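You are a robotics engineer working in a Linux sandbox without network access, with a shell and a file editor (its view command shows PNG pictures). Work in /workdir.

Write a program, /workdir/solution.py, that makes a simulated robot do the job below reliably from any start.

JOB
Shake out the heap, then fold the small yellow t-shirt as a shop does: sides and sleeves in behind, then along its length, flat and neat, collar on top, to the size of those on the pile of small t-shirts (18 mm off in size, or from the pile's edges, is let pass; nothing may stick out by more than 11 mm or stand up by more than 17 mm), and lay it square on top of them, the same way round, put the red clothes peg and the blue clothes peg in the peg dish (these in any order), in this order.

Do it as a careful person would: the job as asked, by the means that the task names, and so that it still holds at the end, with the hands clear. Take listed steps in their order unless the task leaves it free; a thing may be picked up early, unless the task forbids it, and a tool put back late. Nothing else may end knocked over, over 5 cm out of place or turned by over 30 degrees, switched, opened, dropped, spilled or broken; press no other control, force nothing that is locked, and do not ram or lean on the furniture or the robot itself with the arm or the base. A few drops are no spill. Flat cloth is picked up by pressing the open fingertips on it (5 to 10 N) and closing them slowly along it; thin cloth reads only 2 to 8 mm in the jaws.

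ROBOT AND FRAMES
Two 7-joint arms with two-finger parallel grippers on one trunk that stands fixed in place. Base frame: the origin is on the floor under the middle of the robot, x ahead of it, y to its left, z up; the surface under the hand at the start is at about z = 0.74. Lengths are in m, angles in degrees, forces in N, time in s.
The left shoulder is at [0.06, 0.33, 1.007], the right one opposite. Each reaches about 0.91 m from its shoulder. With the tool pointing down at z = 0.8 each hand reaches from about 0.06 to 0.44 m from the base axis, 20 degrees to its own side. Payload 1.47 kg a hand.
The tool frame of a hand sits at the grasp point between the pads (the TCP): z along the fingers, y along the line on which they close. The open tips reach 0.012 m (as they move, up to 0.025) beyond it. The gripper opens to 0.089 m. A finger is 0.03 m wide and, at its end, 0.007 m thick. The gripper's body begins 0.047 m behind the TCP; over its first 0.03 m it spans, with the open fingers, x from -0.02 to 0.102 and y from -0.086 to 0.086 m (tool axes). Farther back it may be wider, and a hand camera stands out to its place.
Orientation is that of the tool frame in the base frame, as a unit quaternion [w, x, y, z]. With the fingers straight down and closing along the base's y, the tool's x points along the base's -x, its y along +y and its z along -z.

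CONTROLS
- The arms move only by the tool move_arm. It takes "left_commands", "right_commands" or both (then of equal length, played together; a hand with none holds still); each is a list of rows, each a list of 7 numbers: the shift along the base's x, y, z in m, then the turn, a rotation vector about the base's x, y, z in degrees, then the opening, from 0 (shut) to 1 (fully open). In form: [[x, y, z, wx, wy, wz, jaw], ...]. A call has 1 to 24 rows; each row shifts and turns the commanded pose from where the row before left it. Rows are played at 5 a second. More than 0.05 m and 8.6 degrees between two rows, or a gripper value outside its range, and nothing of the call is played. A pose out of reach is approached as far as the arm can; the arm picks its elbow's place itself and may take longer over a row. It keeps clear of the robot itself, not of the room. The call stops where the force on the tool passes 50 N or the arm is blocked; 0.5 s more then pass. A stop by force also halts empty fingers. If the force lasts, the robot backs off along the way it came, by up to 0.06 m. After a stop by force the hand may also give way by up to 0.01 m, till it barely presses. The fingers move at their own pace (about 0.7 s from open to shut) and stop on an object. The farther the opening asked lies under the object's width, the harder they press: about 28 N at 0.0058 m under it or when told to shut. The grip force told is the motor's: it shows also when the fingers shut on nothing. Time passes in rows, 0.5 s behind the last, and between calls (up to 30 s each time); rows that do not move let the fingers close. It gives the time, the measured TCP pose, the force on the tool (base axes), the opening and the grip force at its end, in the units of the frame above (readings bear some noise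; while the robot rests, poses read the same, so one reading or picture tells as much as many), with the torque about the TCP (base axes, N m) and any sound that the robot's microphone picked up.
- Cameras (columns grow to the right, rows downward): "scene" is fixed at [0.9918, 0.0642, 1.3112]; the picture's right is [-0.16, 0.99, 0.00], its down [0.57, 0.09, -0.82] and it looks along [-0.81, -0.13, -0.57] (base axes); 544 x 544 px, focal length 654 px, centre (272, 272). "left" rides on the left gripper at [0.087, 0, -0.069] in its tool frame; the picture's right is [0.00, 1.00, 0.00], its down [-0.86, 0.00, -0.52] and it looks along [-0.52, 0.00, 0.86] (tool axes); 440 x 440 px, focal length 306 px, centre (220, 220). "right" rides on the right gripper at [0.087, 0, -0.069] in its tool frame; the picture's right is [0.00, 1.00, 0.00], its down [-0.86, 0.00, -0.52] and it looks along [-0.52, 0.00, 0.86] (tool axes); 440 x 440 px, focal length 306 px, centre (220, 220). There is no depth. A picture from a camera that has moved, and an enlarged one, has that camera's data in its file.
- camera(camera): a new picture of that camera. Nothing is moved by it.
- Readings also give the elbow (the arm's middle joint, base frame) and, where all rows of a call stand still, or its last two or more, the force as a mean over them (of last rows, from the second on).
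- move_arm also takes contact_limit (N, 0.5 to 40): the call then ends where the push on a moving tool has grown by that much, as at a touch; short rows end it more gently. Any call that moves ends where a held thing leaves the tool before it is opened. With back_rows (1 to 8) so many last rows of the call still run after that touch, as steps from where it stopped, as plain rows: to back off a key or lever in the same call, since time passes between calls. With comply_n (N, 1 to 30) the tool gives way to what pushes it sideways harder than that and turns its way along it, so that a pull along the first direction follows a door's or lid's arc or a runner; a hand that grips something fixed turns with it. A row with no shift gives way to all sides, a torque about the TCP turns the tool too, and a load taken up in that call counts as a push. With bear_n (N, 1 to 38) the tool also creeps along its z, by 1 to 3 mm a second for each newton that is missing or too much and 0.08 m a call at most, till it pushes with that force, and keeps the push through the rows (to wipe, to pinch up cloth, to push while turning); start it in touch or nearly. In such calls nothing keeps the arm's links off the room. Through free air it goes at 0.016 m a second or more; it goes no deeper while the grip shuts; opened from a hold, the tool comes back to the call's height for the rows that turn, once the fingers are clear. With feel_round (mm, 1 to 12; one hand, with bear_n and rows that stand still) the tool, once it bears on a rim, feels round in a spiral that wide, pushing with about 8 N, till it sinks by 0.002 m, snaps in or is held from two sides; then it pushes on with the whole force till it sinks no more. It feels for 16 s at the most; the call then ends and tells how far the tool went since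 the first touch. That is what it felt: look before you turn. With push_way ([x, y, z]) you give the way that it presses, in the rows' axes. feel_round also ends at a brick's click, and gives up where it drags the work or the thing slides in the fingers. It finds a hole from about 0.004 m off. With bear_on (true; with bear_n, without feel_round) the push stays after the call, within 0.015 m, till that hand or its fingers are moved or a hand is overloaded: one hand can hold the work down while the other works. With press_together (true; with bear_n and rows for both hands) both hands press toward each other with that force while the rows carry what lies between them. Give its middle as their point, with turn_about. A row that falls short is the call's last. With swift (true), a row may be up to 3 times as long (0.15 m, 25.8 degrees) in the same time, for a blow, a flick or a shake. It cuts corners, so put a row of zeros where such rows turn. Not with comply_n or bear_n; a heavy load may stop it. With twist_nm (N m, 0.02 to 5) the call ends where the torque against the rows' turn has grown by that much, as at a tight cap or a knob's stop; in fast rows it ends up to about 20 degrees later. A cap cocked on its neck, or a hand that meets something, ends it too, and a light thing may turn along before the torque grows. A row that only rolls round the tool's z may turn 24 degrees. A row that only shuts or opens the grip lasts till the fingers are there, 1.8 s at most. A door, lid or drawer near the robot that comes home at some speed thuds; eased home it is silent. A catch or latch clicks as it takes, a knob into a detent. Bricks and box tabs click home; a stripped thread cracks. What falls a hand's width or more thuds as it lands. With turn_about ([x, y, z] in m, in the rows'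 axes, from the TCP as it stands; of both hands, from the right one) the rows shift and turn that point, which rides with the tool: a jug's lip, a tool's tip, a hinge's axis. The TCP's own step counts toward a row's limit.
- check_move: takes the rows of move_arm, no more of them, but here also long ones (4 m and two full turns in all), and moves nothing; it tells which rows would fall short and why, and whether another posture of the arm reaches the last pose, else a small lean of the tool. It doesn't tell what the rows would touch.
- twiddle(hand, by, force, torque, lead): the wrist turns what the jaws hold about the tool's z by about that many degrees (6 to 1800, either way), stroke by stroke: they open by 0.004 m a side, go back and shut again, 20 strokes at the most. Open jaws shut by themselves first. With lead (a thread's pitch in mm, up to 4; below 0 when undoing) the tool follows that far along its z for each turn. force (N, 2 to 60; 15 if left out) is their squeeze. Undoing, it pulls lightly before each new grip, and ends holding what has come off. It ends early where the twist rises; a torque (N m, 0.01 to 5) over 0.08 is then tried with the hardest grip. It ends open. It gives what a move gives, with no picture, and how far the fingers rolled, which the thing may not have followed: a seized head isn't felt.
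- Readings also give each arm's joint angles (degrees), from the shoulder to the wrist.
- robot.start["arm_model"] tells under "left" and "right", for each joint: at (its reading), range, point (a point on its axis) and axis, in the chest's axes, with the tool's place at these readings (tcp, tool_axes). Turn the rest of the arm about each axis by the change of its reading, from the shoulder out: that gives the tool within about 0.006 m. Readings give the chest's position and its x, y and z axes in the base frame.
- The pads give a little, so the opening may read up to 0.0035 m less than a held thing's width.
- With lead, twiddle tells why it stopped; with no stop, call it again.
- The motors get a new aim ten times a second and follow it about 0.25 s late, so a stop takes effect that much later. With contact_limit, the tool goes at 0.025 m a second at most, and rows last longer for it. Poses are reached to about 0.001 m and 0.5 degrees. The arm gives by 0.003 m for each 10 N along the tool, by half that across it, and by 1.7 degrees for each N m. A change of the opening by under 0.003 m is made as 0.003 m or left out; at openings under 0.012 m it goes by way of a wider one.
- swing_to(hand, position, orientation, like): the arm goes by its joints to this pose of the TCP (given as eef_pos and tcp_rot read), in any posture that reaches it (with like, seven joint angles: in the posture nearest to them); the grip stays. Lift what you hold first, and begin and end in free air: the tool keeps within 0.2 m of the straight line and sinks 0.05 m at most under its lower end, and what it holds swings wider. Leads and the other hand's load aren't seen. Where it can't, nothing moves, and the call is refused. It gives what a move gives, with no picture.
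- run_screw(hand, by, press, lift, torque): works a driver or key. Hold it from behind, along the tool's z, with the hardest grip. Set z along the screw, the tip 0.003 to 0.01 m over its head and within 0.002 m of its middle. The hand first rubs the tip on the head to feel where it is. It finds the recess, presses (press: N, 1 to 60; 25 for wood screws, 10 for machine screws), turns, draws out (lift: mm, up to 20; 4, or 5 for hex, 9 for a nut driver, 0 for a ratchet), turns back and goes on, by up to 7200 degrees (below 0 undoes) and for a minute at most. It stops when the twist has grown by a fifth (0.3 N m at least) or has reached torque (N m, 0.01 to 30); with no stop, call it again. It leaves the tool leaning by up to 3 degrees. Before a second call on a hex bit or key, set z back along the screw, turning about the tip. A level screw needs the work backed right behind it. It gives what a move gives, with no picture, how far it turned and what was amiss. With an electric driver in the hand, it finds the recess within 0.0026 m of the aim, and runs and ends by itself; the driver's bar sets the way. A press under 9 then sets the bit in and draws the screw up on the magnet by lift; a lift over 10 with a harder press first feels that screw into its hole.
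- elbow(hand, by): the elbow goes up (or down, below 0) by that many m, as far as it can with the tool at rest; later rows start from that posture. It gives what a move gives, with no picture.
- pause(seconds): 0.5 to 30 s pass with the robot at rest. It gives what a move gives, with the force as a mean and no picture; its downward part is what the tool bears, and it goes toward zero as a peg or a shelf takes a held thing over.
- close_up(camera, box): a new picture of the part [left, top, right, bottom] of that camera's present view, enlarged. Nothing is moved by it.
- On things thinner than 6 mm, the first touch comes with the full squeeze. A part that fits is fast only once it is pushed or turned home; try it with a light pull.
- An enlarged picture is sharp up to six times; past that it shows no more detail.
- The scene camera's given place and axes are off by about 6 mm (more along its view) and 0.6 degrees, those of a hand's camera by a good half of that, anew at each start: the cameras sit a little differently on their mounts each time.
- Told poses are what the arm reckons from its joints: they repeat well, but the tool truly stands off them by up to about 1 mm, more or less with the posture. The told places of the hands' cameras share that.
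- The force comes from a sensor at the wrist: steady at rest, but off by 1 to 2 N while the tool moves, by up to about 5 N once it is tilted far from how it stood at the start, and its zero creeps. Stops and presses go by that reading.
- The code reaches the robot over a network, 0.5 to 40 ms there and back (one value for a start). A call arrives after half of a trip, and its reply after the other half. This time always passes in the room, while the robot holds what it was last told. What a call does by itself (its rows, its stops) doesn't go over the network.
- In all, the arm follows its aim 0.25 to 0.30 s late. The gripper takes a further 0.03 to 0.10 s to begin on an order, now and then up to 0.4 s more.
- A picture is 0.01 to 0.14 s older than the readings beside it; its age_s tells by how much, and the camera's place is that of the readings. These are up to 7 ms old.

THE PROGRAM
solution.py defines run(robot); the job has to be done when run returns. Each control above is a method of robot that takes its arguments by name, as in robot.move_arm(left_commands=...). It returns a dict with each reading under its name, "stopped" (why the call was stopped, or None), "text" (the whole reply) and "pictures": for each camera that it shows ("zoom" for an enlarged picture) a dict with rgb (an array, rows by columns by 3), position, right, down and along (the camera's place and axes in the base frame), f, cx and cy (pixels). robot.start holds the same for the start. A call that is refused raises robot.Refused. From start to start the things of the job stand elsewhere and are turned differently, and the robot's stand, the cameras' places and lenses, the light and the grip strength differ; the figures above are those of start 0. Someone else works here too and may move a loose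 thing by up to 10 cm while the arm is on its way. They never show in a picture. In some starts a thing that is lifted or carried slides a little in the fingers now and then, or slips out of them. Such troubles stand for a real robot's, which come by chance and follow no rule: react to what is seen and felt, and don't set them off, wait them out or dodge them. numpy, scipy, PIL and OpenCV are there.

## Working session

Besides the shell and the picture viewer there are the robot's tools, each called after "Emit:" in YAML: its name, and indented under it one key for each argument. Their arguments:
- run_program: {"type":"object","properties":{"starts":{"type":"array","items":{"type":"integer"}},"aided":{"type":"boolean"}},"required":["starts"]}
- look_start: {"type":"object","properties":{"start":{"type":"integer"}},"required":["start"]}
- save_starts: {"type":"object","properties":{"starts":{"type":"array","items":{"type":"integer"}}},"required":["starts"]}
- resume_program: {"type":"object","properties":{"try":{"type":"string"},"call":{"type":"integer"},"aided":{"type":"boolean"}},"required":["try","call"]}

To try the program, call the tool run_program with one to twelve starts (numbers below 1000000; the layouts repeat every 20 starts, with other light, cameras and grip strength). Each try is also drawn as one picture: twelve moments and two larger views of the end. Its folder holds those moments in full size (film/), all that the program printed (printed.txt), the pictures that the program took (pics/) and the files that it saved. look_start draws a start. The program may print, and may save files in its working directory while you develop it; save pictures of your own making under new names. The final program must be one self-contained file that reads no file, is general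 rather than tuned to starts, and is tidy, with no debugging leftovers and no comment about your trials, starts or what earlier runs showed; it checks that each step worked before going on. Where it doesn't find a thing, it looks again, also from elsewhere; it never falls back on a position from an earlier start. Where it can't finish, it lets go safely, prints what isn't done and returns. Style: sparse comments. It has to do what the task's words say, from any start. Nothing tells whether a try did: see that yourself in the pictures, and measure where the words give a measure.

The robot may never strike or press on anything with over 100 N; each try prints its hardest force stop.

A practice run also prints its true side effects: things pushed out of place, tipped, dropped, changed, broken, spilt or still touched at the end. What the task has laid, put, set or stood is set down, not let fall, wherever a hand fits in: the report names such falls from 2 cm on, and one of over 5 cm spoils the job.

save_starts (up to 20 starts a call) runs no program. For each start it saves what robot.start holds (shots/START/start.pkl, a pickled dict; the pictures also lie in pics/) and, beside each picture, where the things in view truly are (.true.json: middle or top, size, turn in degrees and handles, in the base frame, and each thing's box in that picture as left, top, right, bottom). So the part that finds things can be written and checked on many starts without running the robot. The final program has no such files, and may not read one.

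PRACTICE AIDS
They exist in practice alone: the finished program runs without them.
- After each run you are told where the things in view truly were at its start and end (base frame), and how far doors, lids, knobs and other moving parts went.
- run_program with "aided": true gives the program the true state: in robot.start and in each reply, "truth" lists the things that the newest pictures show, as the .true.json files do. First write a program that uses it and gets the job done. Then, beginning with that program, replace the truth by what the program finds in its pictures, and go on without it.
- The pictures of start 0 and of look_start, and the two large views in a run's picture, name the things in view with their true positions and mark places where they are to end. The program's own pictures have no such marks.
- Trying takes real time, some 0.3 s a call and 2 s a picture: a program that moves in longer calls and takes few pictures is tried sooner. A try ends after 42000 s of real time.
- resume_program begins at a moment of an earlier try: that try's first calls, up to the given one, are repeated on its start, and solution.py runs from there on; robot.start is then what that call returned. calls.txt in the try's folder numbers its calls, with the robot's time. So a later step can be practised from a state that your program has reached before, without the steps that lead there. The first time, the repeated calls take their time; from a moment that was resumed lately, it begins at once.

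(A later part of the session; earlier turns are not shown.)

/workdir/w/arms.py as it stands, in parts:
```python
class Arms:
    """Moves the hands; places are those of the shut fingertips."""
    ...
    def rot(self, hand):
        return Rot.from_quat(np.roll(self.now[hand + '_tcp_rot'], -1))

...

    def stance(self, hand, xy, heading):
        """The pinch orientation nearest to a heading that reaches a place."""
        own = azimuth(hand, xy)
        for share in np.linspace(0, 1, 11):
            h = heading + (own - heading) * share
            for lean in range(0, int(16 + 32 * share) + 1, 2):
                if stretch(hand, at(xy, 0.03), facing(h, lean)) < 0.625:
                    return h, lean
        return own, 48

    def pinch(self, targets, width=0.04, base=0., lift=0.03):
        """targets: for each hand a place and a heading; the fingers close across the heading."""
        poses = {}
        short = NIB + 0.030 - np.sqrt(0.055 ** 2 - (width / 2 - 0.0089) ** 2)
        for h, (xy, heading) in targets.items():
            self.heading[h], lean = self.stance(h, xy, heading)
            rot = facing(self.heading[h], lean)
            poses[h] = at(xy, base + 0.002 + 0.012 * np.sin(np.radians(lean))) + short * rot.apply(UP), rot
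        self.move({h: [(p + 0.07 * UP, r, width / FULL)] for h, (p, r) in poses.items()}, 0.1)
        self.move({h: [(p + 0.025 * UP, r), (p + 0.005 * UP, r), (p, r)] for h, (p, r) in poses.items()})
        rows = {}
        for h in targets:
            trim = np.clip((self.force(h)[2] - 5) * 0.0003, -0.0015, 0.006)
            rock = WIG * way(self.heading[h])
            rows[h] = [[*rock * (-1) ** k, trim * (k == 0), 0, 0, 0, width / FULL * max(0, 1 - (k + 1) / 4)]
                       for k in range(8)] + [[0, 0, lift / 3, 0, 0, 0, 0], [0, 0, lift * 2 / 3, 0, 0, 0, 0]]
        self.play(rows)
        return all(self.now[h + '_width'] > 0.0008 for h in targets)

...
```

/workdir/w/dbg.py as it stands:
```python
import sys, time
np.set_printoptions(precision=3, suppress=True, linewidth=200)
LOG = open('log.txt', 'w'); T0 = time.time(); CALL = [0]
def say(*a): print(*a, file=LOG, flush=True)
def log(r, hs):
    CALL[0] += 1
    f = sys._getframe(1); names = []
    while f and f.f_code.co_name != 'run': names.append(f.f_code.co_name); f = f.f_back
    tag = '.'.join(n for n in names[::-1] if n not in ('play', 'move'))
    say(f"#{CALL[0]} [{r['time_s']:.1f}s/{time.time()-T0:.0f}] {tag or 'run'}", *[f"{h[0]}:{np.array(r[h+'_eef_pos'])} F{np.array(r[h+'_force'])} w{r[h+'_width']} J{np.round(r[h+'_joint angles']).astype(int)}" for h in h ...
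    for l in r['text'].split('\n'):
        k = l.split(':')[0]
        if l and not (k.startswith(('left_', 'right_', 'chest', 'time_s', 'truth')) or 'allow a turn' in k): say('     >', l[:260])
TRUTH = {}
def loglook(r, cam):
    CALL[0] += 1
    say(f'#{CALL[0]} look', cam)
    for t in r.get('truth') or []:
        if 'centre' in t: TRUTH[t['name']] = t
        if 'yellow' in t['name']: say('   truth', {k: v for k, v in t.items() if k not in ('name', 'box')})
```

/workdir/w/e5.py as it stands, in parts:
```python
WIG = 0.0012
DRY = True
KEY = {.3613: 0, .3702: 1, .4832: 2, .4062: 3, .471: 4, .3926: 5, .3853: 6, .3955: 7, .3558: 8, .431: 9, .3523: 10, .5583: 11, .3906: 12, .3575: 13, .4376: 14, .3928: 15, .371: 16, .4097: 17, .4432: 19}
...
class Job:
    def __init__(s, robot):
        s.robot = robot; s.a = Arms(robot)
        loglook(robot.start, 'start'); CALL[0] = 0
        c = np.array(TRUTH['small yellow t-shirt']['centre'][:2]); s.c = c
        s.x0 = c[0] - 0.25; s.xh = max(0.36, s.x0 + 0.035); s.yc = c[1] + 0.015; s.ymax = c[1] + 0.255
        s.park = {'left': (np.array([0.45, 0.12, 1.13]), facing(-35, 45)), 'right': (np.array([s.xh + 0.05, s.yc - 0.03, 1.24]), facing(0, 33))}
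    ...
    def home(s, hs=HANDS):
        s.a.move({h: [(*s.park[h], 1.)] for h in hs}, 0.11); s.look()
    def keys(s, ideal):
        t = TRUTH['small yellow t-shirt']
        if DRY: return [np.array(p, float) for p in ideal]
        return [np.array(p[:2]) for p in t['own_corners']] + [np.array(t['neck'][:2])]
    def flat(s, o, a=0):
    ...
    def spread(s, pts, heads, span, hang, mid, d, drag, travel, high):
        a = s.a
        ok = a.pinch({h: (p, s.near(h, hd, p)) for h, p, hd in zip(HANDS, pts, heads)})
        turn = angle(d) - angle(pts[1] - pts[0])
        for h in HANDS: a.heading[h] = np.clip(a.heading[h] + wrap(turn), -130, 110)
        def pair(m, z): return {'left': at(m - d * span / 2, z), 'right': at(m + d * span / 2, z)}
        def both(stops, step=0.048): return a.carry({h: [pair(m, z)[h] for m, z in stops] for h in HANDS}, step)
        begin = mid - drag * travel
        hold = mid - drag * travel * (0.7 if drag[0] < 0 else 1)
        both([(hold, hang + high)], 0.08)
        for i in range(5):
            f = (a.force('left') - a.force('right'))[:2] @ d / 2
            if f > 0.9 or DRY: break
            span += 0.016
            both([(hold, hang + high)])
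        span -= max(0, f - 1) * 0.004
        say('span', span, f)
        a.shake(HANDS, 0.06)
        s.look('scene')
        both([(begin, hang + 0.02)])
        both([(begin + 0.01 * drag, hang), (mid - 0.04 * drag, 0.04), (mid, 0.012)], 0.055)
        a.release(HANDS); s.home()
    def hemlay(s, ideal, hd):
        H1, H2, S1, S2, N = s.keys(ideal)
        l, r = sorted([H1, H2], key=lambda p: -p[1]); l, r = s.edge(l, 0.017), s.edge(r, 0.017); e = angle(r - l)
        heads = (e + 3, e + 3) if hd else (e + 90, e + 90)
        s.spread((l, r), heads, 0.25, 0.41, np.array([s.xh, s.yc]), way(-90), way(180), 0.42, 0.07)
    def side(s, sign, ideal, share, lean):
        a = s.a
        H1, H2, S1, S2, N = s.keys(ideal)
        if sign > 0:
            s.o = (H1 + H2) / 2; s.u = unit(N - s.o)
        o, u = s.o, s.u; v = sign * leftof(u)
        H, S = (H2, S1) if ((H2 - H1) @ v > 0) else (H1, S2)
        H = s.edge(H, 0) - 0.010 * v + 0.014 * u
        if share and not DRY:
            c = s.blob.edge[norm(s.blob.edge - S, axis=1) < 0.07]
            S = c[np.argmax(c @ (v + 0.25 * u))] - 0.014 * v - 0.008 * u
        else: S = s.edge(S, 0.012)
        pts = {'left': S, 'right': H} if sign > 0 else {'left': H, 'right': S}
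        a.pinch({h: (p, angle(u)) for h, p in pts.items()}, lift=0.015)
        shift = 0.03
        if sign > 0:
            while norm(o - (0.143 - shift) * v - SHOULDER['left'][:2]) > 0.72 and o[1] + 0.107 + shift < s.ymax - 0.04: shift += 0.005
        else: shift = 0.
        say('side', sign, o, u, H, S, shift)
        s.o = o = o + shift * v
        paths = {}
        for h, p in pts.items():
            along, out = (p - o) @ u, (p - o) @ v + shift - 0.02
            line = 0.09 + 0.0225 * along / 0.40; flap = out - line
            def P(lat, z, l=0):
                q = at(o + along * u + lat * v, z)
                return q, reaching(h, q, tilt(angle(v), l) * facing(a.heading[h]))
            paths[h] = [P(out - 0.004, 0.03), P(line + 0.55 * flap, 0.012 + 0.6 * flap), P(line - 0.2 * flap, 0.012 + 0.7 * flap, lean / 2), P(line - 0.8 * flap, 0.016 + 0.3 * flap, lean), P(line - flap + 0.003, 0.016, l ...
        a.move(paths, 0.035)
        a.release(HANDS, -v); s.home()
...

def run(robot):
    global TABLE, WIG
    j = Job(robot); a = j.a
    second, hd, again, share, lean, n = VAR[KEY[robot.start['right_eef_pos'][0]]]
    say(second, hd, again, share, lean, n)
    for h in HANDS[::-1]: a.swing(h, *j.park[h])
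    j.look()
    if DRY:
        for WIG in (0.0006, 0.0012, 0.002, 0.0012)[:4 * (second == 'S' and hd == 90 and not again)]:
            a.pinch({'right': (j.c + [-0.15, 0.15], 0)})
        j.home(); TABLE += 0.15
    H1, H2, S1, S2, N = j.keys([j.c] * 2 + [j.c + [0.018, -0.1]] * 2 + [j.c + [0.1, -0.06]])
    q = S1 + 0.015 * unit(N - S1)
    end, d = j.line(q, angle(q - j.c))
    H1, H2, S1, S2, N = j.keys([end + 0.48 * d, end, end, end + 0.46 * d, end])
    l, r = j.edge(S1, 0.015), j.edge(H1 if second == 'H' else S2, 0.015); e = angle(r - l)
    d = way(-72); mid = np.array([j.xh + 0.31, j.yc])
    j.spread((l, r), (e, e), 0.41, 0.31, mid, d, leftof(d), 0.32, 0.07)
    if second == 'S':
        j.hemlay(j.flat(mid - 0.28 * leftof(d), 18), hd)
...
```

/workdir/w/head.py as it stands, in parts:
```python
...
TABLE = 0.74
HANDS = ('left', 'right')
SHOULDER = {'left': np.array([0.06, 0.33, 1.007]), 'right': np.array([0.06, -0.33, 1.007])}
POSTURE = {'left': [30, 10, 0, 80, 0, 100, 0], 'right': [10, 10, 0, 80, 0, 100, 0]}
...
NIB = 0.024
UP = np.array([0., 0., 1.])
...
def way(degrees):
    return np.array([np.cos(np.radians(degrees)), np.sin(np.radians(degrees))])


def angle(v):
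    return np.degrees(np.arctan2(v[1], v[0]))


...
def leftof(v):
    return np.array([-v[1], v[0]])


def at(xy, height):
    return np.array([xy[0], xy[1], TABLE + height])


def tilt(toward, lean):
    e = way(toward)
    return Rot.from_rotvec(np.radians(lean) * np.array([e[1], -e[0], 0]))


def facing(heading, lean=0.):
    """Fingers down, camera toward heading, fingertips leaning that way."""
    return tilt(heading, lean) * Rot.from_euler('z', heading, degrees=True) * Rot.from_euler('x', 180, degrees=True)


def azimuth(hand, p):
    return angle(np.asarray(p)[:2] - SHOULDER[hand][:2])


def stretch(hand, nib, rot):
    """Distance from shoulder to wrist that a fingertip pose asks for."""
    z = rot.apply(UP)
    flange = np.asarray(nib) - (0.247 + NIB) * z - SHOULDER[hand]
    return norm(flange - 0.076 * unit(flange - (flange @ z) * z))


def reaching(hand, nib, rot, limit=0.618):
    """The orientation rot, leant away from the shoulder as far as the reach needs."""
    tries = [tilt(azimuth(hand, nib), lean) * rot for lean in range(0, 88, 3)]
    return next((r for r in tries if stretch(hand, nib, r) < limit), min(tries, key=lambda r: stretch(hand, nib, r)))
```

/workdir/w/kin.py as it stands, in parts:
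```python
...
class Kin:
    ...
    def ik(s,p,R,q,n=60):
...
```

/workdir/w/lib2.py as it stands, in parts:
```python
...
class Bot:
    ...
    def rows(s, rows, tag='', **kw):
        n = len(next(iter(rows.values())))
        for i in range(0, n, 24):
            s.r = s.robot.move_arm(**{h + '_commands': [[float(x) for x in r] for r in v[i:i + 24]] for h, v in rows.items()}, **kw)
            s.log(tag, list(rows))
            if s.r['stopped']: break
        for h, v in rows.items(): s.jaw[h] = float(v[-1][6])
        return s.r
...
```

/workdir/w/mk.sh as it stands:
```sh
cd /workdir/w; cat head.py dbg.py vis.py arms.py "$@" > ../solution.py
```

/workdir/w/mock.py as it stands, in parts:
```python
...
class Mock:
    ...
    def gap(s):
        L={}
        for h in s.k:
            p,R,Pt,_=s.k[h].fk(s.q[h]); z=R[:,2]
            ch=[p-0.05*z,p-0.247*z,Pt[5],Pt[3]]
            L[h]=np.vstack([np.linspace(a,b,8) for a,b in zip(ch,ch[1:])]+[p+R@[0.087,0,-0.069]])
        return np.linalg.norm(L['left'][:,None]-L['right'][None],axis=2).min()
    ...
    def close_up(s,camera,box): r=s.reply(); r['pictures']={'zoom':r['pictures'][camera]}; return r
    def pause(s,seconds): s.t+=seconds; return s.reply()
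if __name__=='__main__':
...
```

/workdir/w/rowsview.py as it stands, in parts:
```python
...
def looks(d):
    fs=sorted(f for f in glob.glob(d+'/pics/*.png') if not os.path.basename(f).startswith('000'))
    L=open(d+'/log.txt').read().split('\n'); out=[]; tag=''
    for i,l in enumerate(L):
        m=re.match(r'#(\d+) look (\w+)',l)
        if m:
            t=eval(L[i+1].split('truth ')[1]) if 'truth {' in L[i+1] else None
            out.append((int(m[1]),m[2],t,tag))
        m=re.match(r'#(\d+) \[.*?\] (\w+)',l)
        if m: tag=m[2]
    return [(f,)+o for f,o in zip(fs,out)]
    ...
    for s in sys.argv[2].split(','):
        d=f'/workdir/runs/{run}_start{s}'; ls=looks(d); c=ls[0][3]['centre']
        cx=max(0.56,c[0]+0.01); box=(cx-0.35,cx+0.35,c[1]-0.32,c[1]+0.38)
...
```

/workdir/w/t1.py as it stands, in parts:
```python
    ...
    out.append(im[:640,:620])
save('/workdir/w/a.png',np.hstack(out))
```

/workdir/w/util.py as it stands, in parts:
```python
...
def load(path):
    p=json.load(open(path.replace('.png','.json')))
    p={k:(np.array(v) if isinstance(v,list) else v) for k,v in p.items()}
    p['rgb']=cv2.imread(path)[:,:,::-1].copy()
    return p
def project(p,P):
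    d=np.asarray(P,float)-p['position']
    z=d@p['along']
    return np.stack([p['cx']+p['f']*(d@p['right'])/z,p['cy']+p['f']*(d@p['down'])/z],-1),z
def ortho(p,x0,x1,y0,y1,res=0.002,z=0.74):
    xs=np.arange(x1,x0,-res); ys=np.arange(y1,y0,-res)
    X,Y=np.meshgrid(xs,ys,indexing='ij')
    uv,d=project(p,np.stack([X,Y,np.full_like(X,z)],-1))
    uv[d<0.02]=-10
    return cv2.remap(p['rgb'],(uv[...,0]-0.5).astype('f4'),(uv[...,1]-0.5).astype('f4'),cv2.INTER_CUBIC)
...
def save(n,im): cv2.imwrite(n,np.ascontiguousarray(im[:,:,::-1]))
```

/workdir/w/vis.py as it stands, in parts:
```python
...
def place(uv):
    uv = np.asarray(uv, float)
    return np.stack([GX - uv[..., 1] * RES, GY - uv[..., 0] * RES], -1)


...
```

```bash
cd /workdir; cat > w/feas.py <<'E'
import sys; sys.path.insert(0,'/workdir/w')
exec(open('/workdir/w/head.py').read())
from mock import Mock
np.set_printoptions(precision=2,suppress=True,linewidth=200)
m=Mock(5)
def setp(h,nib,R,q=None):
    m.q[h],e=m.k[h].ik(nib-NIB*R.apply(UP),R.as_matrix(),np.radians(POSTURE[h]) if q is None else q,200); return e
if __name__=='__main__':
  for h in HANDS:
    print(h,[np.round(j['range']) for j in m.start['arm_model'][h]['joints']] if 'joints' in m.start['arm_model'][h] else '')
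  for name,o in (('worst',(0.43,-0.29)),('easy',(0.43,-0.19))):
   for ax in (12,0,-15,-30):
    u=way(ax); v=leftof(u); O=np.array(o)+0.21*(way(0)-u)+[0.15*abs(np.sin(np.radians(ax)))*0.6,0]
    for sign in (1,-1):
      Os=O+(0.09*v if sign<0 and name=='worst' else 0.03*v if sign<0 else 0)
      sh=(0.09 if name=='worst' else 0.03) if sign>0 else 0
      hem=[Os+sign*0.143*v,Os+(sign*0.06+sh)*v]; sl=[Os+0.29*u+sign*0.235*v,Os+0.29*u+(sh-sign*0.01)*v]
      res=[]
      for near in HANDS:
        far=[h for h in HANDS if h!=near][0]
        for dh in (0,-25) if near=='left' else (0,25):
          for lean in (0,25,45):
            g=[];E=0
            for k in (0,1):
              E=max(E,setp(near,at(hem[k],0.01),facing(ax+dh,lean)),setp(far,at(sl[k],0.01),reaching(far,at(sl[k],0.01),facing(ax))))
              g.append(m.gap())
            res.append(f"{near[0]}{dh}/{lean}:{min(g):.2f}{'!' if E>0.003 else ''}")
      print(name,ax,sign,' '.join(res))
E
python3 w/feas.py
```

```text
left 
right 
worst 12 1 l0/0:0.07 l0/25:0.12 l0/45:0.17 l-25/0:0.07 l-25/25:0.12 l-25/45:0.18 r0/0:0.13 r0/25:0.14 r0/45:0.17 r25/0:0.10 r25/25:0.13 r25/45:0.17
worst 12 -1 l0/0:0.08! l0/25:0.13! l0/45:0.19! l-25/0:0.08! l-25/25:0.12! l-25/45:0.19 r0/0:0.13! r0/25:0.17! r0/45:0.21! r25/0:0.11! r25/25:0.16! r25/45:0.21!
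worst 0 1 l0/0:0.06 l0/25:0.13 l0/45:0.19 l-25/0:0.06 l-25/25:0.15 l-25/45:0.18 r0/0:0.08 r0/25:0.09 r0/45:0.12 r25/0:0.05 r25/25:0.08 r25/45:0.12
worst 0 -1 l0/0:0.07! l0/25:0.14 l0/45:0.20 l-25/0:0.07! l-25/25:0.14 l-25/45:0.21 r0/0:0.09! r0/25:0.13! r0/45:0.16! r25/0:0.08! r25/25:0.12! r25/45:0.16!
worst -15 1 l0/0:0.08 l0/25:0.14 l0/45:0.16 l-25/0:0.08 l-25/25:0.14 l-25/45:0.16 r0/0:0.04! r0/25:0.04! r0/45:0.07! r25/0:0.03! r25/25:0.03! r25/45:0.07!
worst -15 -1 l0/0:0.07 l0/25:0.14 l0/45:0.19 l-25/0:0.07 l-25/25:0.17 l-25/45:0.19 r0/0:0.04! r0/25:0.07! r0/45:0.10! r25/0:0.02! r25/25:0.06! r25/45:0.10!
worst -30 1 l0/0:0.10 l0/25:0.11 l0/45:0.14 l-25/0:0.08 l-25/25:0.10 l-25/45:0.14 r0/0:0.03! r0/25:0.03! r0/45:0.01! r25/0:0.03! r25/25:0.02! r25/45:0.02!
worst -30 -1 l0/0:0.11 l0/25:0.17 l0/45:0.19 l-25/0:0.11 l-25/25:0.17 l-25/45:0.19 r0/0:0.01! r0/25:0.01! r0/45:0.03! r25/0:0.02! r25/25:0.02! r25/45:0.03!
easy 12 1 l0/0:0.05 l0/25:0.11 l0/45:0.17 l-25/0:0.05 l-25/25:0.13 l-25/45:0.18 r0/0:0.13 r0/25:0.14 r0/45:0.17 r25/0:0.11 r25/25:0.13 r25/45:0.17
easy 12 -1 l0/0:0.06! l0/25:0.11! l0/45:0.17! l-25/0:0.06! l-25/25:0.11 l-25/45:0.18 r0/0:0.12! r0/25:0.16! r0/45:0.20! r25/0:0.10! r25/25:0.15! r25/45:0.20!
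easy 0 1 l0/0:0.07 l0/25:0.14 l0/45:0.17 l-25/0:0.07 l-25/25:0.16 l-25/45:0.17 r0/0:0.10 r0/25:0.11 r0/45:0.13 r25/0:0.09 r25/25:0.10 r25/45:0.13
easy 0 -1 l0/0:0.07! l0/25:0.13 l0/45:0.20 l-25/0:0.07! l-25/25:0.14 l-25/45:0.21 r0/0:0.09! r0/25:0.12! r0/45:0.16! r25/0:0.07! r25/25:0.12! r25/45:0.16!
easy -15 1 l0/0:0.11 l0/25:0.11 l0/45:0.14 l-25/0:0.10 l-25/25:0.11 l-25/45:0.14 r0/0:0.04 r0/25:0.02 r0/45:0.04 r25/0:0.04 r25/25:0.02 r25/45:0.04
easy -15 -1 l0/0:0.09 l0/25:0.16 l0/45:0.20 l-25/0:0.09 l-25/25:0.19 l-25/45:0.20 r0/0:0.04! r0/25:0.07! r0/45:0.09! r25/0:0.03! r25/25:0.06! r25/45:0.09!
easy -30 1 l0/0:0.09 l0/25:0.11 l0/45:0.14 l-25/0:0.05 l-25/25:0.10 l-25/45:0.14 r0/0:0.04 r0/25:0.03 r0/45:0.02 r25/0:0.04 r25/25:0.02 r25/45:0.04
easy -30 -1 l0/0:0.13 l0/25:0.20 l0/45:0.22 l-25/0:0.13 l-25/25:0.19 l-25/45:0.22 r0/0:0.02! r0/25:0.02! r0/45:0.02! r25/0:0.02! r25/25:0.02! r25/45:0.02!
```

```bash
cd /workdir; python3 - <<'E'
s=open('w/arms.py').read()
a=s.index("    def stance("); b=s.index("    def pinch(")
s=s[:a]+'''    def stance(self, hand, xy, heading, least=0):
        """The heading and lean nearest to those asked for that reach a place."""
        own = azimuth(hand, xy)
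        for share in np.linspace(0, 1, 11):
            h = heading + (own - heading) * share
            for lean in range(least, max(least, int(16 + 32 * share)) + 1, 2):
                if stretch(hand, at(xy, 0.03), facing(h, lean)) < 0.625:
                    return h, lean
        return own, 48

'''+s[b:]
s=s.replace("for h, (xy, heading) in targets.items():\n            self.heading[h], lean = self.stance(h, xy, heading)","for h, (xy, *wish) in targets.items():\n            self.heading[h], lean = self.stance(h, xy, *wish)")
open('w/arms.py','w').write(s)
s=open('w/e5.py').read()
s=s.replace("""        pts = {'left': S, 'right': H} if sign > 0 else {'left': H, 'right': S}
        a.pinch({h: (p, angle(u)) for h, p in pts.items()}, lift=0.015)""","""        pts = {'left': H, 'right': S}
        a.pinch({'left': (H, angle(u) - 12, 44), 'right': (S, angle(u) + 12 * (sign > 0))}, lift=0.015)
        R0 = {h: a.rot(h) for h in HANDS}""")
s=s.replace("SHOULDER['left'][:2]) > 0.72 and","SHOULDER['left'][:2]) > 0.765 and")
s=s.replace("return q, reaching(h, q, tilt(angle(v), l) * facing(a.heading[h]))","return q, reaching(h, q, tilt(angle(v), l * (0.6 if h == 'left' else 0)) * R0[h], 0.628)")
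s=s.replace("""        j.home(); TABLE += 0.15
""","""        j.home(); j.a = a = Dry(robot, a)
""")
s=s.replace("def run(robot):","""class Dry(Arms):
    def __init__(s, robot, a):
        s.__dict__.update(a.__dict__); s.real = dict(a.now); s.now = dict(a.now); s.acc = {h: [] for h in HANDS}; s.tags = []
    def move(s, paths, step=0.048, **o):
        for stops in zip(*paths.values()):
            Arms.move(s, {h: [p] for h, p in zip(paths, stops)}, step)
    def play(s, rows, **o):
        f = sys._getframe(1); names = []
        while f and f.f_code.co_name != 'run': names.append(f.f_code.co_name); f = f.f_back
        tag = '.'.join(n for n in names[::-1] if n not in ('play', 'move'))
        for h in HANDS:
            R = Rot.identity(); d = np.zeros(3)
            for r in rows.get(h, []): d = d + r[:3]; R = Rot.from_rotvec(r[3:6], degrees=True) * R
            s.acc[h].append([*d, *R.as_rotvec(degrees=True), 0.3])
            s.now[h + '_eef_pos'] = np.array(s.now[h + '_eef_pos']) + d
            s.now[h + '_tcp_rot'] = np.roll((R * s.rot(h)).as_quat(), 1)
        s.tags.append(tag)
        if 'home' in tag and len(rows) == 2 or len(s.tags) == 24 or tag in ('line.home', 'transfer.home'):
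            try: t = s.robot.check_move(**{h + '_commands': np.array(s.acc[h], float).tolist() for h in HANDS})['text']
            except Exception as e: t = repr(e)
            say(list(enumerate(s.tags, 1))); say('  CHECK', t[:900])
            s.acc = {h: [] for h in HANDS}; s.tags = []

def run(robot):""")
open('w/e5.py','w').write(s)
s=open('w/mock.py').read()
s=s.replace("    def pause(","    def check_move(s,**k): return {'text':'ok'}\n    def pause(")
open('w/mock.py','w').write(s)
E
sh w/mk.sh e5.py; python3 w/mock.py 5; python3 w/mock.py 16;  grep -c CHECK /tmp/log.txt
```

```text
7
```

Emit:
run_program:
  starts: [5,16]
  aided: true

```text
start 5: the program ran to its end; ended at 29 s after 38 calls; force stops 0; side effects: none; picture: runs/007_start5/film.png
truly, at the start (base frame, m): small yellow t-shirt middle [0.643, -0.314, 0.776], its own corners (two of the hem, then the upper outer ends) [[0.726, -0.323, 0.742], [0.634, -0.34, 0.742], [0.625, -0.213, 0.741], [0.7, -0.388, 0.741]], the middle of its top edge [0.547, -0.251, 0.742], 17% lying open; red clothes peg middle [0.467, 0.004, 0.745], turned -74.0 degrees; peg dish top [0.692, 0.014, 0.744], turned 162.0 degrees; blue clothes peg middle [0.521, 0.035, 0.745], turned -94.0 degrees
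truly, at the end (base frame, m): small yellow t-shirt middle [0.643, -0.314, 0.776], its own corners (two of the hem, then the upper outer ends) [[0.726, -0.323, 0.742], [0.634, -0.34, 0.742], [0.625, -0.213, 0.741], [0.7, -0.388, 0.741]], the middle of its top edge [0.547, -0.251, 0.742], 17% lying open; red clothes peg middle [0.467, 0.004, 0.745], turned -74.0 degrees; peg dish top [0.692, 0.014, 0.744], turned 162.0 degrees; blue clothes peg middle [0.521, 0.035, 0.745], turned -94.0 degrees

start 16: the program ran to its end; ended at 8 s after 26 calls; force stops 0; side effects: none; picture: runs/007_start16/film.png
truly, at the start (base frame, m): small yellow t-shirt middle [0.637, -0.296, 0.776], its own corners (two of the hem, then the upper outer ends) [[0.554, -0.287, 0.742], [0.645, -0.27, 0.742], [0.655, -0.398, 0.741], [0.58, -0.223, 0.741]], the middle of its top edge [0.733, -0.36, 0.742], 17% lying open; red clothes peg middle [0.485, 0.01, 0.745], turned -85.0 degrees; peg dish top [0.631, 0.036, 0.744], turned -64.0 degrees; blue clothes peg middle [0.522, 0.041, 0.745], turned -90.0 degrees; peg dish middle [0.631, 0.036, 0.754], turned -64.0 degrees
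truly, at the end (base frame, m): small yellow t-shirt middle [0.637, -0.296, 0.776], its own corners (two of the hem, then the upper outer ends) [[0.554, -0.287, 0.742], [0.645, -0.27, 0.742], [0.655, -0.398, 0.741], [0.58, -0.223, 0.741]], the middle of its top edge [0.733, -0.36, 0.742], 17% lying open; red clothes peg middle [0.485, 0.01, 0.745], turned -85.0 degrees; peg dish top [0.631, 0.036, 0.744], turned -64.0 degrees; blue clothes peg middle [0.522, 0.041, 0.745], turned -90.0 degrees
```

```bash
cd /workdir; grep -v truth runs/007_start5/log.txt | cut -c1-700; grep CHECK runs/007_start16/log.txt | cut -c1-600
```

```text
#1 look start
S 90 0 1 25 1
#1 [3.5s/8] swing r:[ 0.465 -0.33   1.26 ] F[-0.3 -0.5 -0.5] w0.0889 J[  1 -32   0 111   0  69   0] 
#2 [6.2s/16] swing l:[0.436 0.13  1.147] F[ 0.9 -1.8 -1.6] w0.0889 J[-18 -49  30 139  52  51 -45] 
#3 look right
#4 [8.1s/22] pinch r:[ 0.492 -0.163  0.835] F[ 0.1 -0.4  0. ] w0.0395 J[  5  10  16 128  -5  42  25] 
#5 [9.2s/24] pinch r:[ 0.494 -0.164  0.766] F[ 0.1 -0.1 -0.1] w0.0395 J[  7  20  14 130  -9  31  28] 
#6 [12.3s/31] pinch r:[ 0.494 -0.164  0.795] F[-0.1  0.  -0.3] w0.0 J[  6  16  15 130  -7  35  26] 
#7 [13.3s/34] pinch r:[ 0.493 -0.164  0.836] F[ 0.2 -0.1  0.2] w0.0399 J[  5  10  16 128  -4  42  23] 
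#8 [14.5s/37] pinch r:[ 0.494 -0.164  0.765] F[ 0.  -0.1  0.2] w0.0399 J[  7  20  14 130  -9  31  28] 
#9 [17.1s/44] pinch r:[ 0.493 -0.165  0.794] F[-0.2 -0.1  0.1] w0.0 J[  6  16  15 130  -7  35  26] 
#10 [17.8s/47] pinch r:[ 0.494 -0.163  0.836] F[0.1 0.1 0.2] w0.0399 J[  5  10  16 128  -4  42  24] 
#11 [19.0s/50] pinch r:[ 0.492 -0.164  0.766] F[0.2 0.  0.1] w0.0399 J[  7  20  14 130  -9  32  27] 
#12 [21.6s/57] pinch r:[ 0.492 -0.165  0.795] F[-0.1  0.   0. ] w0.0 J[  6  15  15 130  -7  36  26] 
#13 [22.4s/59] pinch r:[ 0.493 -0.163  0.836] F[ 0.3 -0.1 -0.2] w0.0399 J[  6  10  16 128  -4  42  24] 
#14 [23.6s/61] pinch r:[ 0.493 -0.164  0.765] F[0.  0.1 0. ] w0.0399 J[  7  20  14 130  -8  31  27] 
#15 [26.2s/68] pinch r:[ 0.493 -0.164  0.795] F[-0.1  0.  -0.1] w0.0 J[  6  16  15 130  -6  36  26] 
#16 [27.8s/71] home l:[0.436 0.129 1.147] F[ 1.1 -1.1 -2.3] w0.0889 J[-17 -49  30 139  52  50 -45] r:[ 0.465 -0.328  1.26 ] F[ 0.1 -0.5 -1.1] w0.0889 J[  0 -33   0 111   0  68   0] 
#17 look right
[(1, 'line.pinch'), (2, 'line.pinch'), (3, 'line.pinch'), (4, 'line.pinch'), (5, 'line.pinch'), (6, 'line.carry'), (7, 'line.carry'), (8, 'line.shake'), (9, 'line.carry'), (10, 'line.carry'), (11, 'line.carry'), (12, 'line.carry'), (13, 'line.release'), (14, 'line.home')]
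  CHECK every row is in reach
#18 look right
span 0.41 0.4398254520760198
#19 look scene
[(1, 'spread.pinch'), (2, 'spread.pinch'), (3, 'spread.pinch'), (4, 'spread.pinch'), (5, 'spread.pinch'), (6, 'spread.both.carry'), (7, 'spread.shake'), (8, 'spread.both.carry'), (9, 'spread.both.carry'), (10, 'spread.both.carry'), (11, 'spread.both.carry'), (12, 'spread.release'), (13, 'spread.home')]
  CHECK every row is in reach
#20 look right
span 0.25 0.3000000000000001
#21 look scene
[(1, 'hemlay.spread.pinch'), (2, 'hemlay.spread.pinch'), (3, 'hemlay.spread.pinch'), (4, 'hemlay.spread.pinch'), (5, 'hemlay.spread.pinch'), (6, 'hemlay.spread.both.carry'), (7, 'hemlay.spread.shake'), (8, 'hemlay.spread.both.carry'), (9, 'hemlay.spread.both.carry'), (10, 'hemlay.spread.both.carry'), (11, 'hemlay.spread.both.carry'), (12, 'hemlay.spread.release'), (13, 'hemlay.spread.home')]
  CHECK left hand would fall short: row 8, 9 (row 8: the arm is stretched; short by 0.033 m and 5.0 degrees; another posture of the arm reaches the last pose)
#22 look right
side 1 [ 0.428 -0.299] [1. 0.] [ 0.442 -0.159] [ 0.708 -0.074] 0.09500000000000001
[(1, 'side.pinch'), (2, 'side.pinch'), (3, 'side.pinch'), (4, 'side.pinch'), (5, 'side.pinch'), (6, 'side'), (7, 'side'), (8, 'side'), (9, 'side'), (10, 'side'), (11, 'side.release'), (12, 'side.home')]
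  CHECK every row is in reach
#23 look right
side -1 [ 0.428 -0.204] [1. 0.] [ 0.442 -0.344] [ 0.708 -0.429] 0.0
[(1, 'side.pinch'), (2, 'side.pinch'), (3, 'side.pinch'), (4, 'side.pinch'), (5, 'side.pinch'), (6, 'side'), (7, 'side'), (8, 'side'), (9, 'side'), (10, 'side'), (11, 'side.release'), (12, 'side.home')]
  CHECK every row is in reach
#24 look right
length 0 0.43 0
[(1, 'length.pinch'), (2, 'length.pinch'), (3, 'length.pinch'), (4, 'length.pinch'), (5, 'length.pinch'), (6, 'length.carry'), (7, 'length.carry'), (8, 'length.carry'), (9, 'length.carry'), (10, 'length.carry'), (11, 'length.release'), (12, 'length.home')]
  CHECK right hand would fall short: row 11 (row 11: the arm is stretched; short by 0.01 m and 0.0 degrees; another posture of the arm reaches the last pose)
#25 look right
pile {'centre': [np.float64(0.643), np.float64(-0.6639999999999999)], 'yaw': -90} [ 0.594 -0.204]
#26 look scene
#27 look left
#28 look scene
#29 look left
[(1, 'transfer.pinch'), (2, 'transfer.pinch'), (3, 'transfer.pinch'), (4, 'transfer.pinch'), (5, 'transfer.pinch'), (6, 'transfer.carry'), (7, 'transfer.carry'), (8, 'transfer.carry'), (9, 'transfer.carry'), (10, 'transfer.carry'), (11, 'transfer.carry'), (12, 'transfer.carry'), (13, 'transfer.release'), (14, 'transfer.home')]
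  CHECK every row is in reach
#30 look right
#31 look scene
  CHECK every row is in reach
  CHECK every row is in reach
  CHECK every row is in reach
  CHECK every row is in reach
  CHECK every row is in reach
  CHECK every row is in reach
  CHECK every row is in reach
```

```bash
cd /workdir; python3 - <<'E'
s=open('w/e5.py').read()
s=s.replace("DRY = True","DRY = False").replace("s.xh = max(0.36,","s.xh = max(0.385,")
s=s.replace("""        begin = mid - drag * travel
""","""        while norm(pair(mid - drag * travel, hang)['left'] - SHOULDER['left']) > 0.895: travel -= 0.01
        say('travel', travel)
        begin = mid - drag * travel
""")
s=s.replace("np.array([s.xh, s.yc]), way(-90), way(180), 0.42, 0.07)","np.array([s.xh + 0.005, s.yc - 0.01]), way(-86), way(184), 0.43, 0.07)")
open('w/e5.py','w').write(s)
E
sh w/mk.sh e5.py; for s in 0 4 5; do python3 w/mock.py $s; grep travel /tmp/log.txt; done
```

```text
travel 0.32
travel 0.43
travel 0.32
travel 0.41
travel 0.32
travel 0.36999999999999994
```

Emit:
run_program:
  starts: [0,1,2,4,5,7,9,10,12,14,16,19]
  aided: true

```text
start 0: the program ran to its end; ended at 145 s after 82 calls; force stops 0; side effects: none; picture: runs/008_start0/film.png
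truly, at the start (base frame, m): small yellow t-shirt middle [0.487, -0.196, 0.776], its own corners (two of the hem, then the upper outer ends) [[0.404, -0.187, 0.742], [0.495, -0.17, 0.742], [0.505, -0.297, 0.741], [0.43, -0.122, 0.741]], the middle of its top edge [0.583, -0.26, 0.742], 17% lying open; red clothes peg middle [0.326, 0.133, 0.745], turned -81.0 degrees; peg dish top [0.506, 0.143, 0.744], turned -83.0 degrees; blue clothes peg middle [0.399, 0.149, 0.745], turned -88.0 degrees; peg dish middle [0.506, 0.143, 0.754], turned -83.0 degrees; small linen hamper middle [0.757, 0.176, 0.785], turned -62.0 degrees
truly, at the end (base frame, m): small yellow t-shirt middle [0.524, -0.537, 0.8], its own corners (two of the hem, then the upper outer ends) [[0.52, -0.426, 0.8], [0.59, -0.567, 0.783], [0.652, -0.635, 0.788], [0.557, -0.538, 0.785]], the middle of its top edge [0.653, -0.518, 0.781], 28% lying open; red clothes peg middle [0.326, 0.133, 0.745], turned -81.0 degrees; peg dish top [0.506, 0.143, 0.744], turned -83.0 degrees; blue clothes peg middle [0.399, 0.149, 0.745], turned -88.0 degrees; small folded green t-shirt middle [0.536, -0.534, 0.771], turned -86.0 degrees; small folded blue t-shirt middle [0.537, -0.54, 0.75], turned -89.0 degrees; peg dish middle [0.506, 0.143, 0.754], turned -83.0 degrees

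start 1: the program ran to its end; ended at 140 s after 81 calls; force stops 1, the hardest at 50 N; side effects: none; picture: runs/008_start1/film.png
truly, at the start (base frame, m): small yellow t-shirt middle [0.543, -0.314, 0.776], its own corners (two of the hem, then the upper outer ends) [[0.626, -0.323, 0.742], [0.534, -0.34, 0.742], [0.525, -0.213, 0.741], [0.6, -0.388, 0.741]], the middle of its top edge [0.447, -0.251, 0.742], 17% lying open; red clothes peg middle [0.386, 0.056, 0.745], turned -100.0 degrees; peg dish top [0.534, 0.08, 0.744], turned 175.0 degrees; blue clothes peg middle [0.436, 0.038, 0.745], turned -97.0 degrees; peg dish middle [0.534, 0.08, 0.754], turned 175.0 degrees
truly, at the end (base frame, m): small yellow t-shirt middle [0.55, -0.675, 0.806], its own corners (two of the hem, then the upper outer ends) [[0.67, -0.679, 0.773], [0.576, -0.694, 0.817], [0.614, -0.588, 0.785], [0.668, -0.792, 0.775]], the middle of its top edge [0.573, -0.685, 0.784], 24% lying open; red clothes peg middle [0.386, 0.056, 0.745], turned -100.0 degrees; peg dish top [0.534, 0.08, 0.744], turned 175.0 degrees; blue clothes peg middle [0.436, 0.038, 0.745], turned -97.0 degrees; peg dish middle [0.534, 0.08, 0.754], turned 175.0 degrees; small folded green t-shirt middle [0.543, -0.671, 0.771], turned -97.0 degrees; small folded blue t-shirt middle [0.54, -0.686, 0.75], turned -100.0 degrees

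start 2: the program ran to its end; ended at 165 s after 93 calls; force stops 0; side effects: none; picture: runs/008_start2/film.png
truly, at the start (base frame, m): small yellow t-shirt middle [0.437, -0.296, 0.776], its own corners (two of the hem, then the upper outer ends) [[0.354, -0.287, 0.742], [0.445, -0.27, 0.742], [0.455, -0.398, 0.741], [0.38, -0.223, 0.741]], the middle of its top edge [0.533, -0.36, 0.742], 17% lying open; red clothes peg middle [0.264, 0.023, 0.745], turned -83.0 degrees; peg dish top [0.474, 0.031, 0.744], turned -93.0 degrees; blue clothes peg middle [0.327, 0.051, 0.745], turned -86.0 degrees; peg dish middle [0.474, 0.031, 0.754], turned -93.0 degrees; small folded green t-shirt middle [0.421, -0.639, 0.771], turned -100.0 degrees; small folded blue t-shirt middle [0.418, -0.654, 0.75], turned -102.0 degrees; small linen hamper middle [0.7, 0.077, 0.785], turned -84.0 degrees
truly, at the end (base frame, m): small yellow t-shirt middle [0.42, -0.636, 0.804], its own corners (two of the hem, then the upper outer ends) [[0.447, -0.636, 0.79], [0.467, -0.72, 0.783], [0.546, -0.712, 0.792], [0.446, -0.653, 0.791]], the middle of its top edge [0.492, -0.64, 0.784], 25% lying open; red clothes peg middle [0.264, 0.023, 0.745], turned -83.0 degrees; peg dish top [0.474, 0.031, 0.744], turned -93.0 degrees; blue clothes peg middle [0.327, 0.051, 0.745], turned -86.0 degrees; small folded green t-shirt middle [0.419, -0.643, 0.771], turned -101.0 degrees; small folded blue t-shirt middle [0.417, -0.654, 0.75], turned -103.0 degrees; peg dish middle [0.474, 0.031, 0.754], turned -93.0 degrees

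start 4: the program ran to its end; ended at 148 s after 81 calls; force stops 0; side effects: none; picture: runs/008_start4/film.png
truly, at the start (base frame, m): small yellow t-shirt middle [0.593, -0.264, 0.776], its own corners (two of the hem, then the upper outer ends) [[0.676, -0.273, 0.742], [0.584, -0.29, 0.742], [0.575, -0.163, 0.741], [0.65, -0.338, 0.741]], the middle of its top edge [0.497, -0.201, 0.742], 17% lying open; red clothes peg middle [0.426, 0.084, 0.745], turned -69.0 degrees; peg dish top [0.619, 0.113, 0.744], turned -81.0 degrees; blue clothes peg middle [0.481, 0.094, 0.745], turned -82.0 degrees; small folded green t-shirt middle [0.606, -0.613, 0.771], turned -79.0 degrees; peg dish middle [0.619, 0.113, 0.754], turned -81.0 degrees; small folded blue t-shirt middle [0.608, -0.614, 0.75], turned -81.0 degrees
truly, at the end (base frame, m): small yellow t-shirt middle [0.654, -0.524, 0.78], its own corners (two of the hem, then the upper outer ends) [[0.502, -0.592, 0.788], [0.618, -0.567, 0.783], [0.639, -0.45, 0.757], [0.669, -0.487, 0.796]], the middle of its top edge [0.795, -0.41, 0.743], 35% lying open; red clothes peg middle [0.426, 0.084, 0.745], turned -69.0 degrees; peg dish top [0.619, 0.113, 0.744], turned -81.0 degrees; blue clothes peg middle [0.481, 0.094, 0.745], turned -82.0 degrees; small folded green t-shirt middle [0.606, -0.613, 0.771], turned -79.0 degrees; small folded blue t-shirt middle [0.608, -0.614, 0.75], turned -81.0 degrees; peg dish middle [0.619, 0.113, 0.754], turned -81.0 degrees

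start 5: the program ran to its end; ended at 149 s after 82 calls; force stops 1, the hardest at 50 N; side effects: none; picture: runs/008_start5/film.png
truly, at the start (base frame, m): small yellow t-shirt middle [0.643, -0.314, 0.776], its own corners (two of the hem, then the upper outer ends) [[0.726, -0.323, 0.742], [0.634, -0.34, 0.742], [0.625, -0.213, 0.741], [0.7, -0.388, 0.741]], the middle of its top edge [0.547, -0.251, 0.742], 17% lying open; red clothes peg middle [0.467, 0.004, 0.745], turned -74.0 degrees; peg dish top [0.692, 0.014, 0.744], turned 162.0 degrees; blue clothes peg middle [0.521, 0.035, 0.745], turned -94.0 degrees
truly, at the end (base frame, m): small yellow t-shirt middle [0.686, -0.548, 0.78], its own corners (two of the hem, then the upper outer ends) [[0.608, -0.63, 0.797], [0.635, -0.684, 0.784], [0.629, -0.407, 0.742], [0.764, -0.527, 0.741]], the middle of its top edge [0.697, -0.482, 0.742], 33% lying open; red clothes peg middle [0.467, 0.004, 0.745], turned -74.0 degrees; peg dish top [0.692, 0.014, 0.744], turned 162.0 degrees; blue clothes peg middle [0.521, 0.035, 0.745], turned -94.0 degrees; small folded green t-shirt middle [0.607, -0.649, 0.771], turned -87.0 degrees; small folded blue t-shirt middle [0.608, -0.655, 0.75], turned -89.0 degrees

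start 7: the simulator could not run this start; take another

start 9: the program ran to its end; ended at 139 s after 76 calls; force stops 0; side effects: none; picture: runs/008_start9/film.png
truly, at the start (base frame, m): small yellow t-shirt middle [0.637, -0.296, 0.776], its own corners (two of the hem, then the upper outer ends) [[0.554, -0.287, 0.742], [0.645, -0.27, 0.742], [0.655, -0.397, 0.741], [0.58, -0.222, 0.741]], the middle of its top edge [0.733, -0.36, 0.742], 17% lying open; red clothes peg middle [0.481, 0.034, 0.745], turned -93.0 degrees; peg dish top [0.643, 0.001, 0.744], turned -5.0 degrees; blue clothes peg middle [0.536, 0.026, 0.745], turned -95.0 degrees; peg dish middle [0.643, 0.001, 0.754], turned -5.0 degrees
truly, at the end (base frame, m): small yellow t-shirt middle [0.629, -0.635, 0.797], its own corners (two of the hem, then the upper outer ends) [[0.697, -0.622, 0.791], [0.623, -0.671, 0.783], [0.759, -0.693, 0.793], [0.658, -0.507, 0.743]], the middle of its top edge [0.724, -0.628, 0.783], 31% lying open; red clothes peg middle [0.481, 0.034, 0.745], turned -93.0 degrees; peg dish top [0.669, 0.014, 0.744], turned -4.0 degrees; blue clothes peg middle [0.536, 0.026, 0.745], turned -95.0 degrees; small folded green t-shirt middle [0.609, -0.644, 0.771], turned -77.0 degrees; small folded blue t-shirt middle [0.611, -0.646, 0.75], turned -80.0 degrees

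start 10: the program ran to its end; ended at 165 s after 96 calls; force stops 0; side effects: peg dish was pushed out of place; picture: runs/008_start10/film.png
truly, at the start (base frame, m): small yellow t-shirt middle [0.543, -0.214, 0.776], its own corners (two of the hem, then the upper outer ends) [[0.626, -0.223, 0.742], [0.535, -0.24, 0.742], [0.525, -0.113, 0.741], [0.6, -0.288, 0.741]], the middle of its top edge [0.447, -0.15, 0.742], 17% lying open; red clothes peg middle [0.36, 0.113, 0.745], turned -95.0 degrees; peg dish top [0.534, 0.117, 0.744], turned -103.0 degrees; blue clothes peg middle [0.426, 0.128, 0.745], turned -95.0 degrees; peg dish middle [0.534, 0.117, 0.754], turned -103.0 degrees
truly, at the end (base frame, m): small yellow t-shirt middle [0.497, -0.562, 0.802], its own corners (two of the hem, then the upper outer ends) [[0.53, -0.533, 0.81], [0.557, -0.608, 0.783], [0.538, -0.565, 0.801], [0.522, -0.497, 0.787]], the middle of its top edge [0.601, -0.536, 0.789], 24% lying open; red clothes peg middle [0.36, 0.113, 0.745], turned -95.0 degrees; peg dish top [0.675, -0.06, 0.744], turned 25.0 degrees; blue clothes peg middle [0.426, 0.128, 0.745], turned -94.0 degrees; small folded green t-shirt middle [0.513, -0.555, 0.771], turned -75.0 degrees; small folded blue t-shirt middle [0.516, -0.557, 0.75], turned -78.0 degrees

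start 12: the program ran to its end; ended at 159 s after 91 calls; force stops 0; side effects: none; picture: runs/008_start12/film.png
truly, at the start (base frame, m): small yellow t-shirt middle [0.637, -0.246, 0.776], its own corners (two of the hem, then the upper outer ends) [[0.554, -0.237, 0.742], [0.645, -0.22, 0.742], [0.655, -0.348, 0.741], [0.58, -0.173, 0.741]], the middle of its top edge [0.733, -0.31, 0.742], 17% lying open; red clothes peg middle [0.48, 0.102, 0.745], turned -91.0 degrees; peg dish top [0.632, 0.053, 0.744], turned -71.0 degrees; blue clothes peg middle [0.53, 0.105, 0.745], turned -90.0 degrees; peg dish middle [0.632, 0.053, 0.754], turned -71.0 degrees
truly, at the end (base frame, m): small yellow t-shirt middle [0.69, -0.543, 0.79], its own corners (two of the hem, then the upper outer ends) [[0.687, -0.595, 0.79], [0.564, -0.621, 0.803], [0.882, -0.504, 0.749], [0.669, -0.487, 0.741]], the middle of its top edge [0.701, -0.411, 0.742], 28% lying open; red clothes peg middle [0.48, 0.102, 0.745], turned -91.0 degrees; peg dish top [0.632, 0.053, 0.744], turned -71.0 degrees; blue clothes peg middle [0.53, 0.105, 0.745], turned -90.0 degrees; small folded green t-shirt middle [0.678, -0.606, 0.771], turned -70.0 degrees; small folded blue t-shirt middle [0.681, -0.61, 0.75], turned -72.0 degrees

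start 14: the program ran to its end; ended at 164 s after 94 calls; force stops 0; side effects: none; picture: runs/008_start14/film.png
truly, at the start (base frame, m): small yellow t-shirt middle [0.493, -0.214, 0.776], its own corners (two of the hem, then the upper outer ends) [[0.576, -0.223, 0.742], [0.484, -0.24, 0.742], [0.475, -0.113, 0.741], [0.55, -0.288, 0.741]], the middle of its top edge [0.397, -0.151, 0.742], 17% lying open; red clothes peg middle [0.326, 0.117, 0.745], turned -76.0 degrees; peg dish top [0.461, 0.207, 0.744], turned 91.0 degrees; blue clothes peg middle [0.373, 0.154, 0.745], turned -88.0 degrees; peg dish middle [0.461, 0.207, 0.754], turned 91.0 degrees; small linen hamper middle [0.745, 0.188, 0.785], turned -117.0 degrees
truly, at the end (base frame, m): small yellow t-shirt middle [0.558, -0.508, 0.785], its own corners (two of the hem, then the upper outer ends) [[0.476, -0.565, 0.803], [0.529, -0.613, 0.797], [0.641, -0.414, 0.744], [0.522, -0.402, 0.742]], the middle of its top edge [0.713, -0.533, 0.754], 30% lying open; red clothes peg middle [0.326, 0.117, 0.745], turned -76.0 degrees; peg dish top [0.461, 0.207, 0.744], turned 91.0 degrees; blue clothes peg middle [0.373, 0.154, 0.745], turned -88.0 degrees; small folded green t-shirt middle [0.473, -0.537, 0.771], turned -101.0 degrees; small folded blue t-shirt middle [0.469, -0.55, 0.75], turned -104.0 degrees; peg dish middle [0.461, 0.207, 0.754], turned 91.0 degrees

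start 16: the simulator could not run this start; take another

start 19: the program ran to its end; ended at 136 s after 77 calls; force stops 3, the hardest at 63 N; side effects: none; picture: runs/008_start19/film.png
truly, at the start (base frame, m): small yellow t-shirt middle [0.487, -0.246, 0.776], its own corners (two of the hem, then the upper outer ends) [[0.404, -0.237, 0.742], [0.495, -0.22, 0.742], [0.505, -0.348, 0.741], [0.43, -0.173, 0.741]], the middle of its top edge [0.583, -0.31, 0.742], 17% lying open; red clothes peg middle [0.308, 0.094, 0.745], turned -56.0 degrees; peg dish top [0.501, 0.051, 0.744], turned -75.0 degrees; blue clothes peg middle [0.39, 0.061, 0.745], turned -95.0 degrees; peg dish middle [0.501, 0.051, 0.754], turned -75.0 degrees
truly, at the end (base frame, m): small yellow t-shirt middle [0.512, -0.571, 0.786], its own corners (two of the hem, then the upper outer ends) [[0.457, -0.688, 0.815], [0.552, -0.486, 0.757], [0.622, -0.359, 0.751], [0.592, -0.694, 0.779]], the middle of its top edge [0.534, -0.506, 0.742], 32% lying open; red clothes peg middle [0.308, 0.094, 0.745], turned -56.0 degrees; peg dish top [0.501, 0.051, 0.744], turned -75.0 degrees; blue clothes peg middle [0.39, 0.061, 0.745], turned -95.0 degrees; small folded green t-shirt middle [0.459, -0.632, 0.771], turned -77.0 degrees; small folded blue t-shirt middle [0.462, -0.634, 0.75], turned -80.0 degrees; peg dish middle [0.501, 0.051, 0.754], turned -75.0 degrees
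```

```bash
cd /workdir; ls runs | grep 008; cat > w/rv.py <<'E'
import sys; sys.path.insert(0,'/workdir/w')
from util import *
import re
def looks(d):
    fs=sorted(f for f in glob.glob(d+'/pics/*.png') if not os.path.basename(f).startswith('000'))
    L=open(d+'/log.txt').read().split('\n'); out=[]; tag='start'
    for i,l in enumerate(L):
        m=re.match(r'#(\d+) look (\w+)',l)
        if m and m[2]!='start':
            t=eval(L[i+1].split('truth ')[1]) if 'truth {' in L[i+1] else None
            out.append((int(m[1]),m[2],t,tag))
        m=re.match(r'#(\d+) \[.*?\] ([\w.]+)',l)
        if m: tag=m[2]
    return [(f,)+o for f,o in zip(fs,out)]
def tile(f,n,cam,t,tag,size,box,name='',marks=True):
    p=load(f); res=(box[1]-box[0])/size
    if cam!='right': im=cv2.resize(p['rgb'],(size,size),interpolation=cv2.INTER_AREA)
    else:
        if 'transfer' in tag or 'place' in tag:
            c=p['position']; box=(c[0]-0.2,c[0]+0.3,c[1]-0.22,c[1]+0.28); res=0.5/size; z=0.78
        else: z=0.745
        im=ortho(p,*box,res,z)[:size,:size].copy()
        if t and marks:
            for nm,q in zip(['H1','H2','S1','S2','N'],t['own_corners']+[t['neck']]):
                uv=(int((box[3]-q[1])/res),int((box[1]-q[0])/res)); cv2.circle(im,uv,2,(255,0,255),-1); cv2.putText(im,nm,(uv[0]+3,uv[1]),0,0.35,(255,0,255),1)
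    cv2.putText(im,f"{name} #{n} {tag.split('.')[0]} {(t['lies_open'],t['top_z']) if t else ''}",(4,14),0,0.42,(0,0,255),1)
    return im
if __name__=='__main__':
    run=sys.argv[1]; size=int(sys.argv[3]); sel=eval(sys.argv[4]); rows=[]; W=float(sys.argv[5]) if len(sys.argv)>5 else 0.64
    for s in sys.argv[2].split(','):
        d=f'/workdir/runs/{run}_start{s}' if run!='-' else f'/workdir/runs/{s}'; ls=looks(d)
        c=load(next(l for l in ls if l[2]=='right')[0])['position']; cx=c[0]+0.12; cy=c[1]+0.04
        box=(cx-W/2,cx+W/2,cy-W/2,cy+W/2)
        rows.append([tile(*l,size,box,s) for i,l in enumerate(ls) if sel(i,l)])
    n=max(map(len,rows))
    save('/workdir/w/a.png',np.vstack([np.hstack(r+[r[0]*0]*(n-len(r))) for r in rows]))
E
python3 w/rv.py 008 0,1,2,5,9,14 240 "lambda i,l: i>0 and l[2]=='right'"; tail -2 runs/008_start2/log.txt | cut -c1-100;  grep '^#' runs/008_start2/log.txt | tail -3 | cut -c1-60
```

```text
008_start0
008_start1
008_start10
008_start12
008_start14
008_start16
008_start19
008_start2
008_start4
008_start5
008_start7
008_start9
#93 look scene
   truth {'centre': [0.42, -0.636, 0.804], 'corners': [[0.556, -0.595, 0.777], [0.318, -0.529, 0.812
#91 [164.5s/4138] transfer.home r:[ 0.339 -0.627  1.141] F[-
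#92 look right
#93 look scene
```

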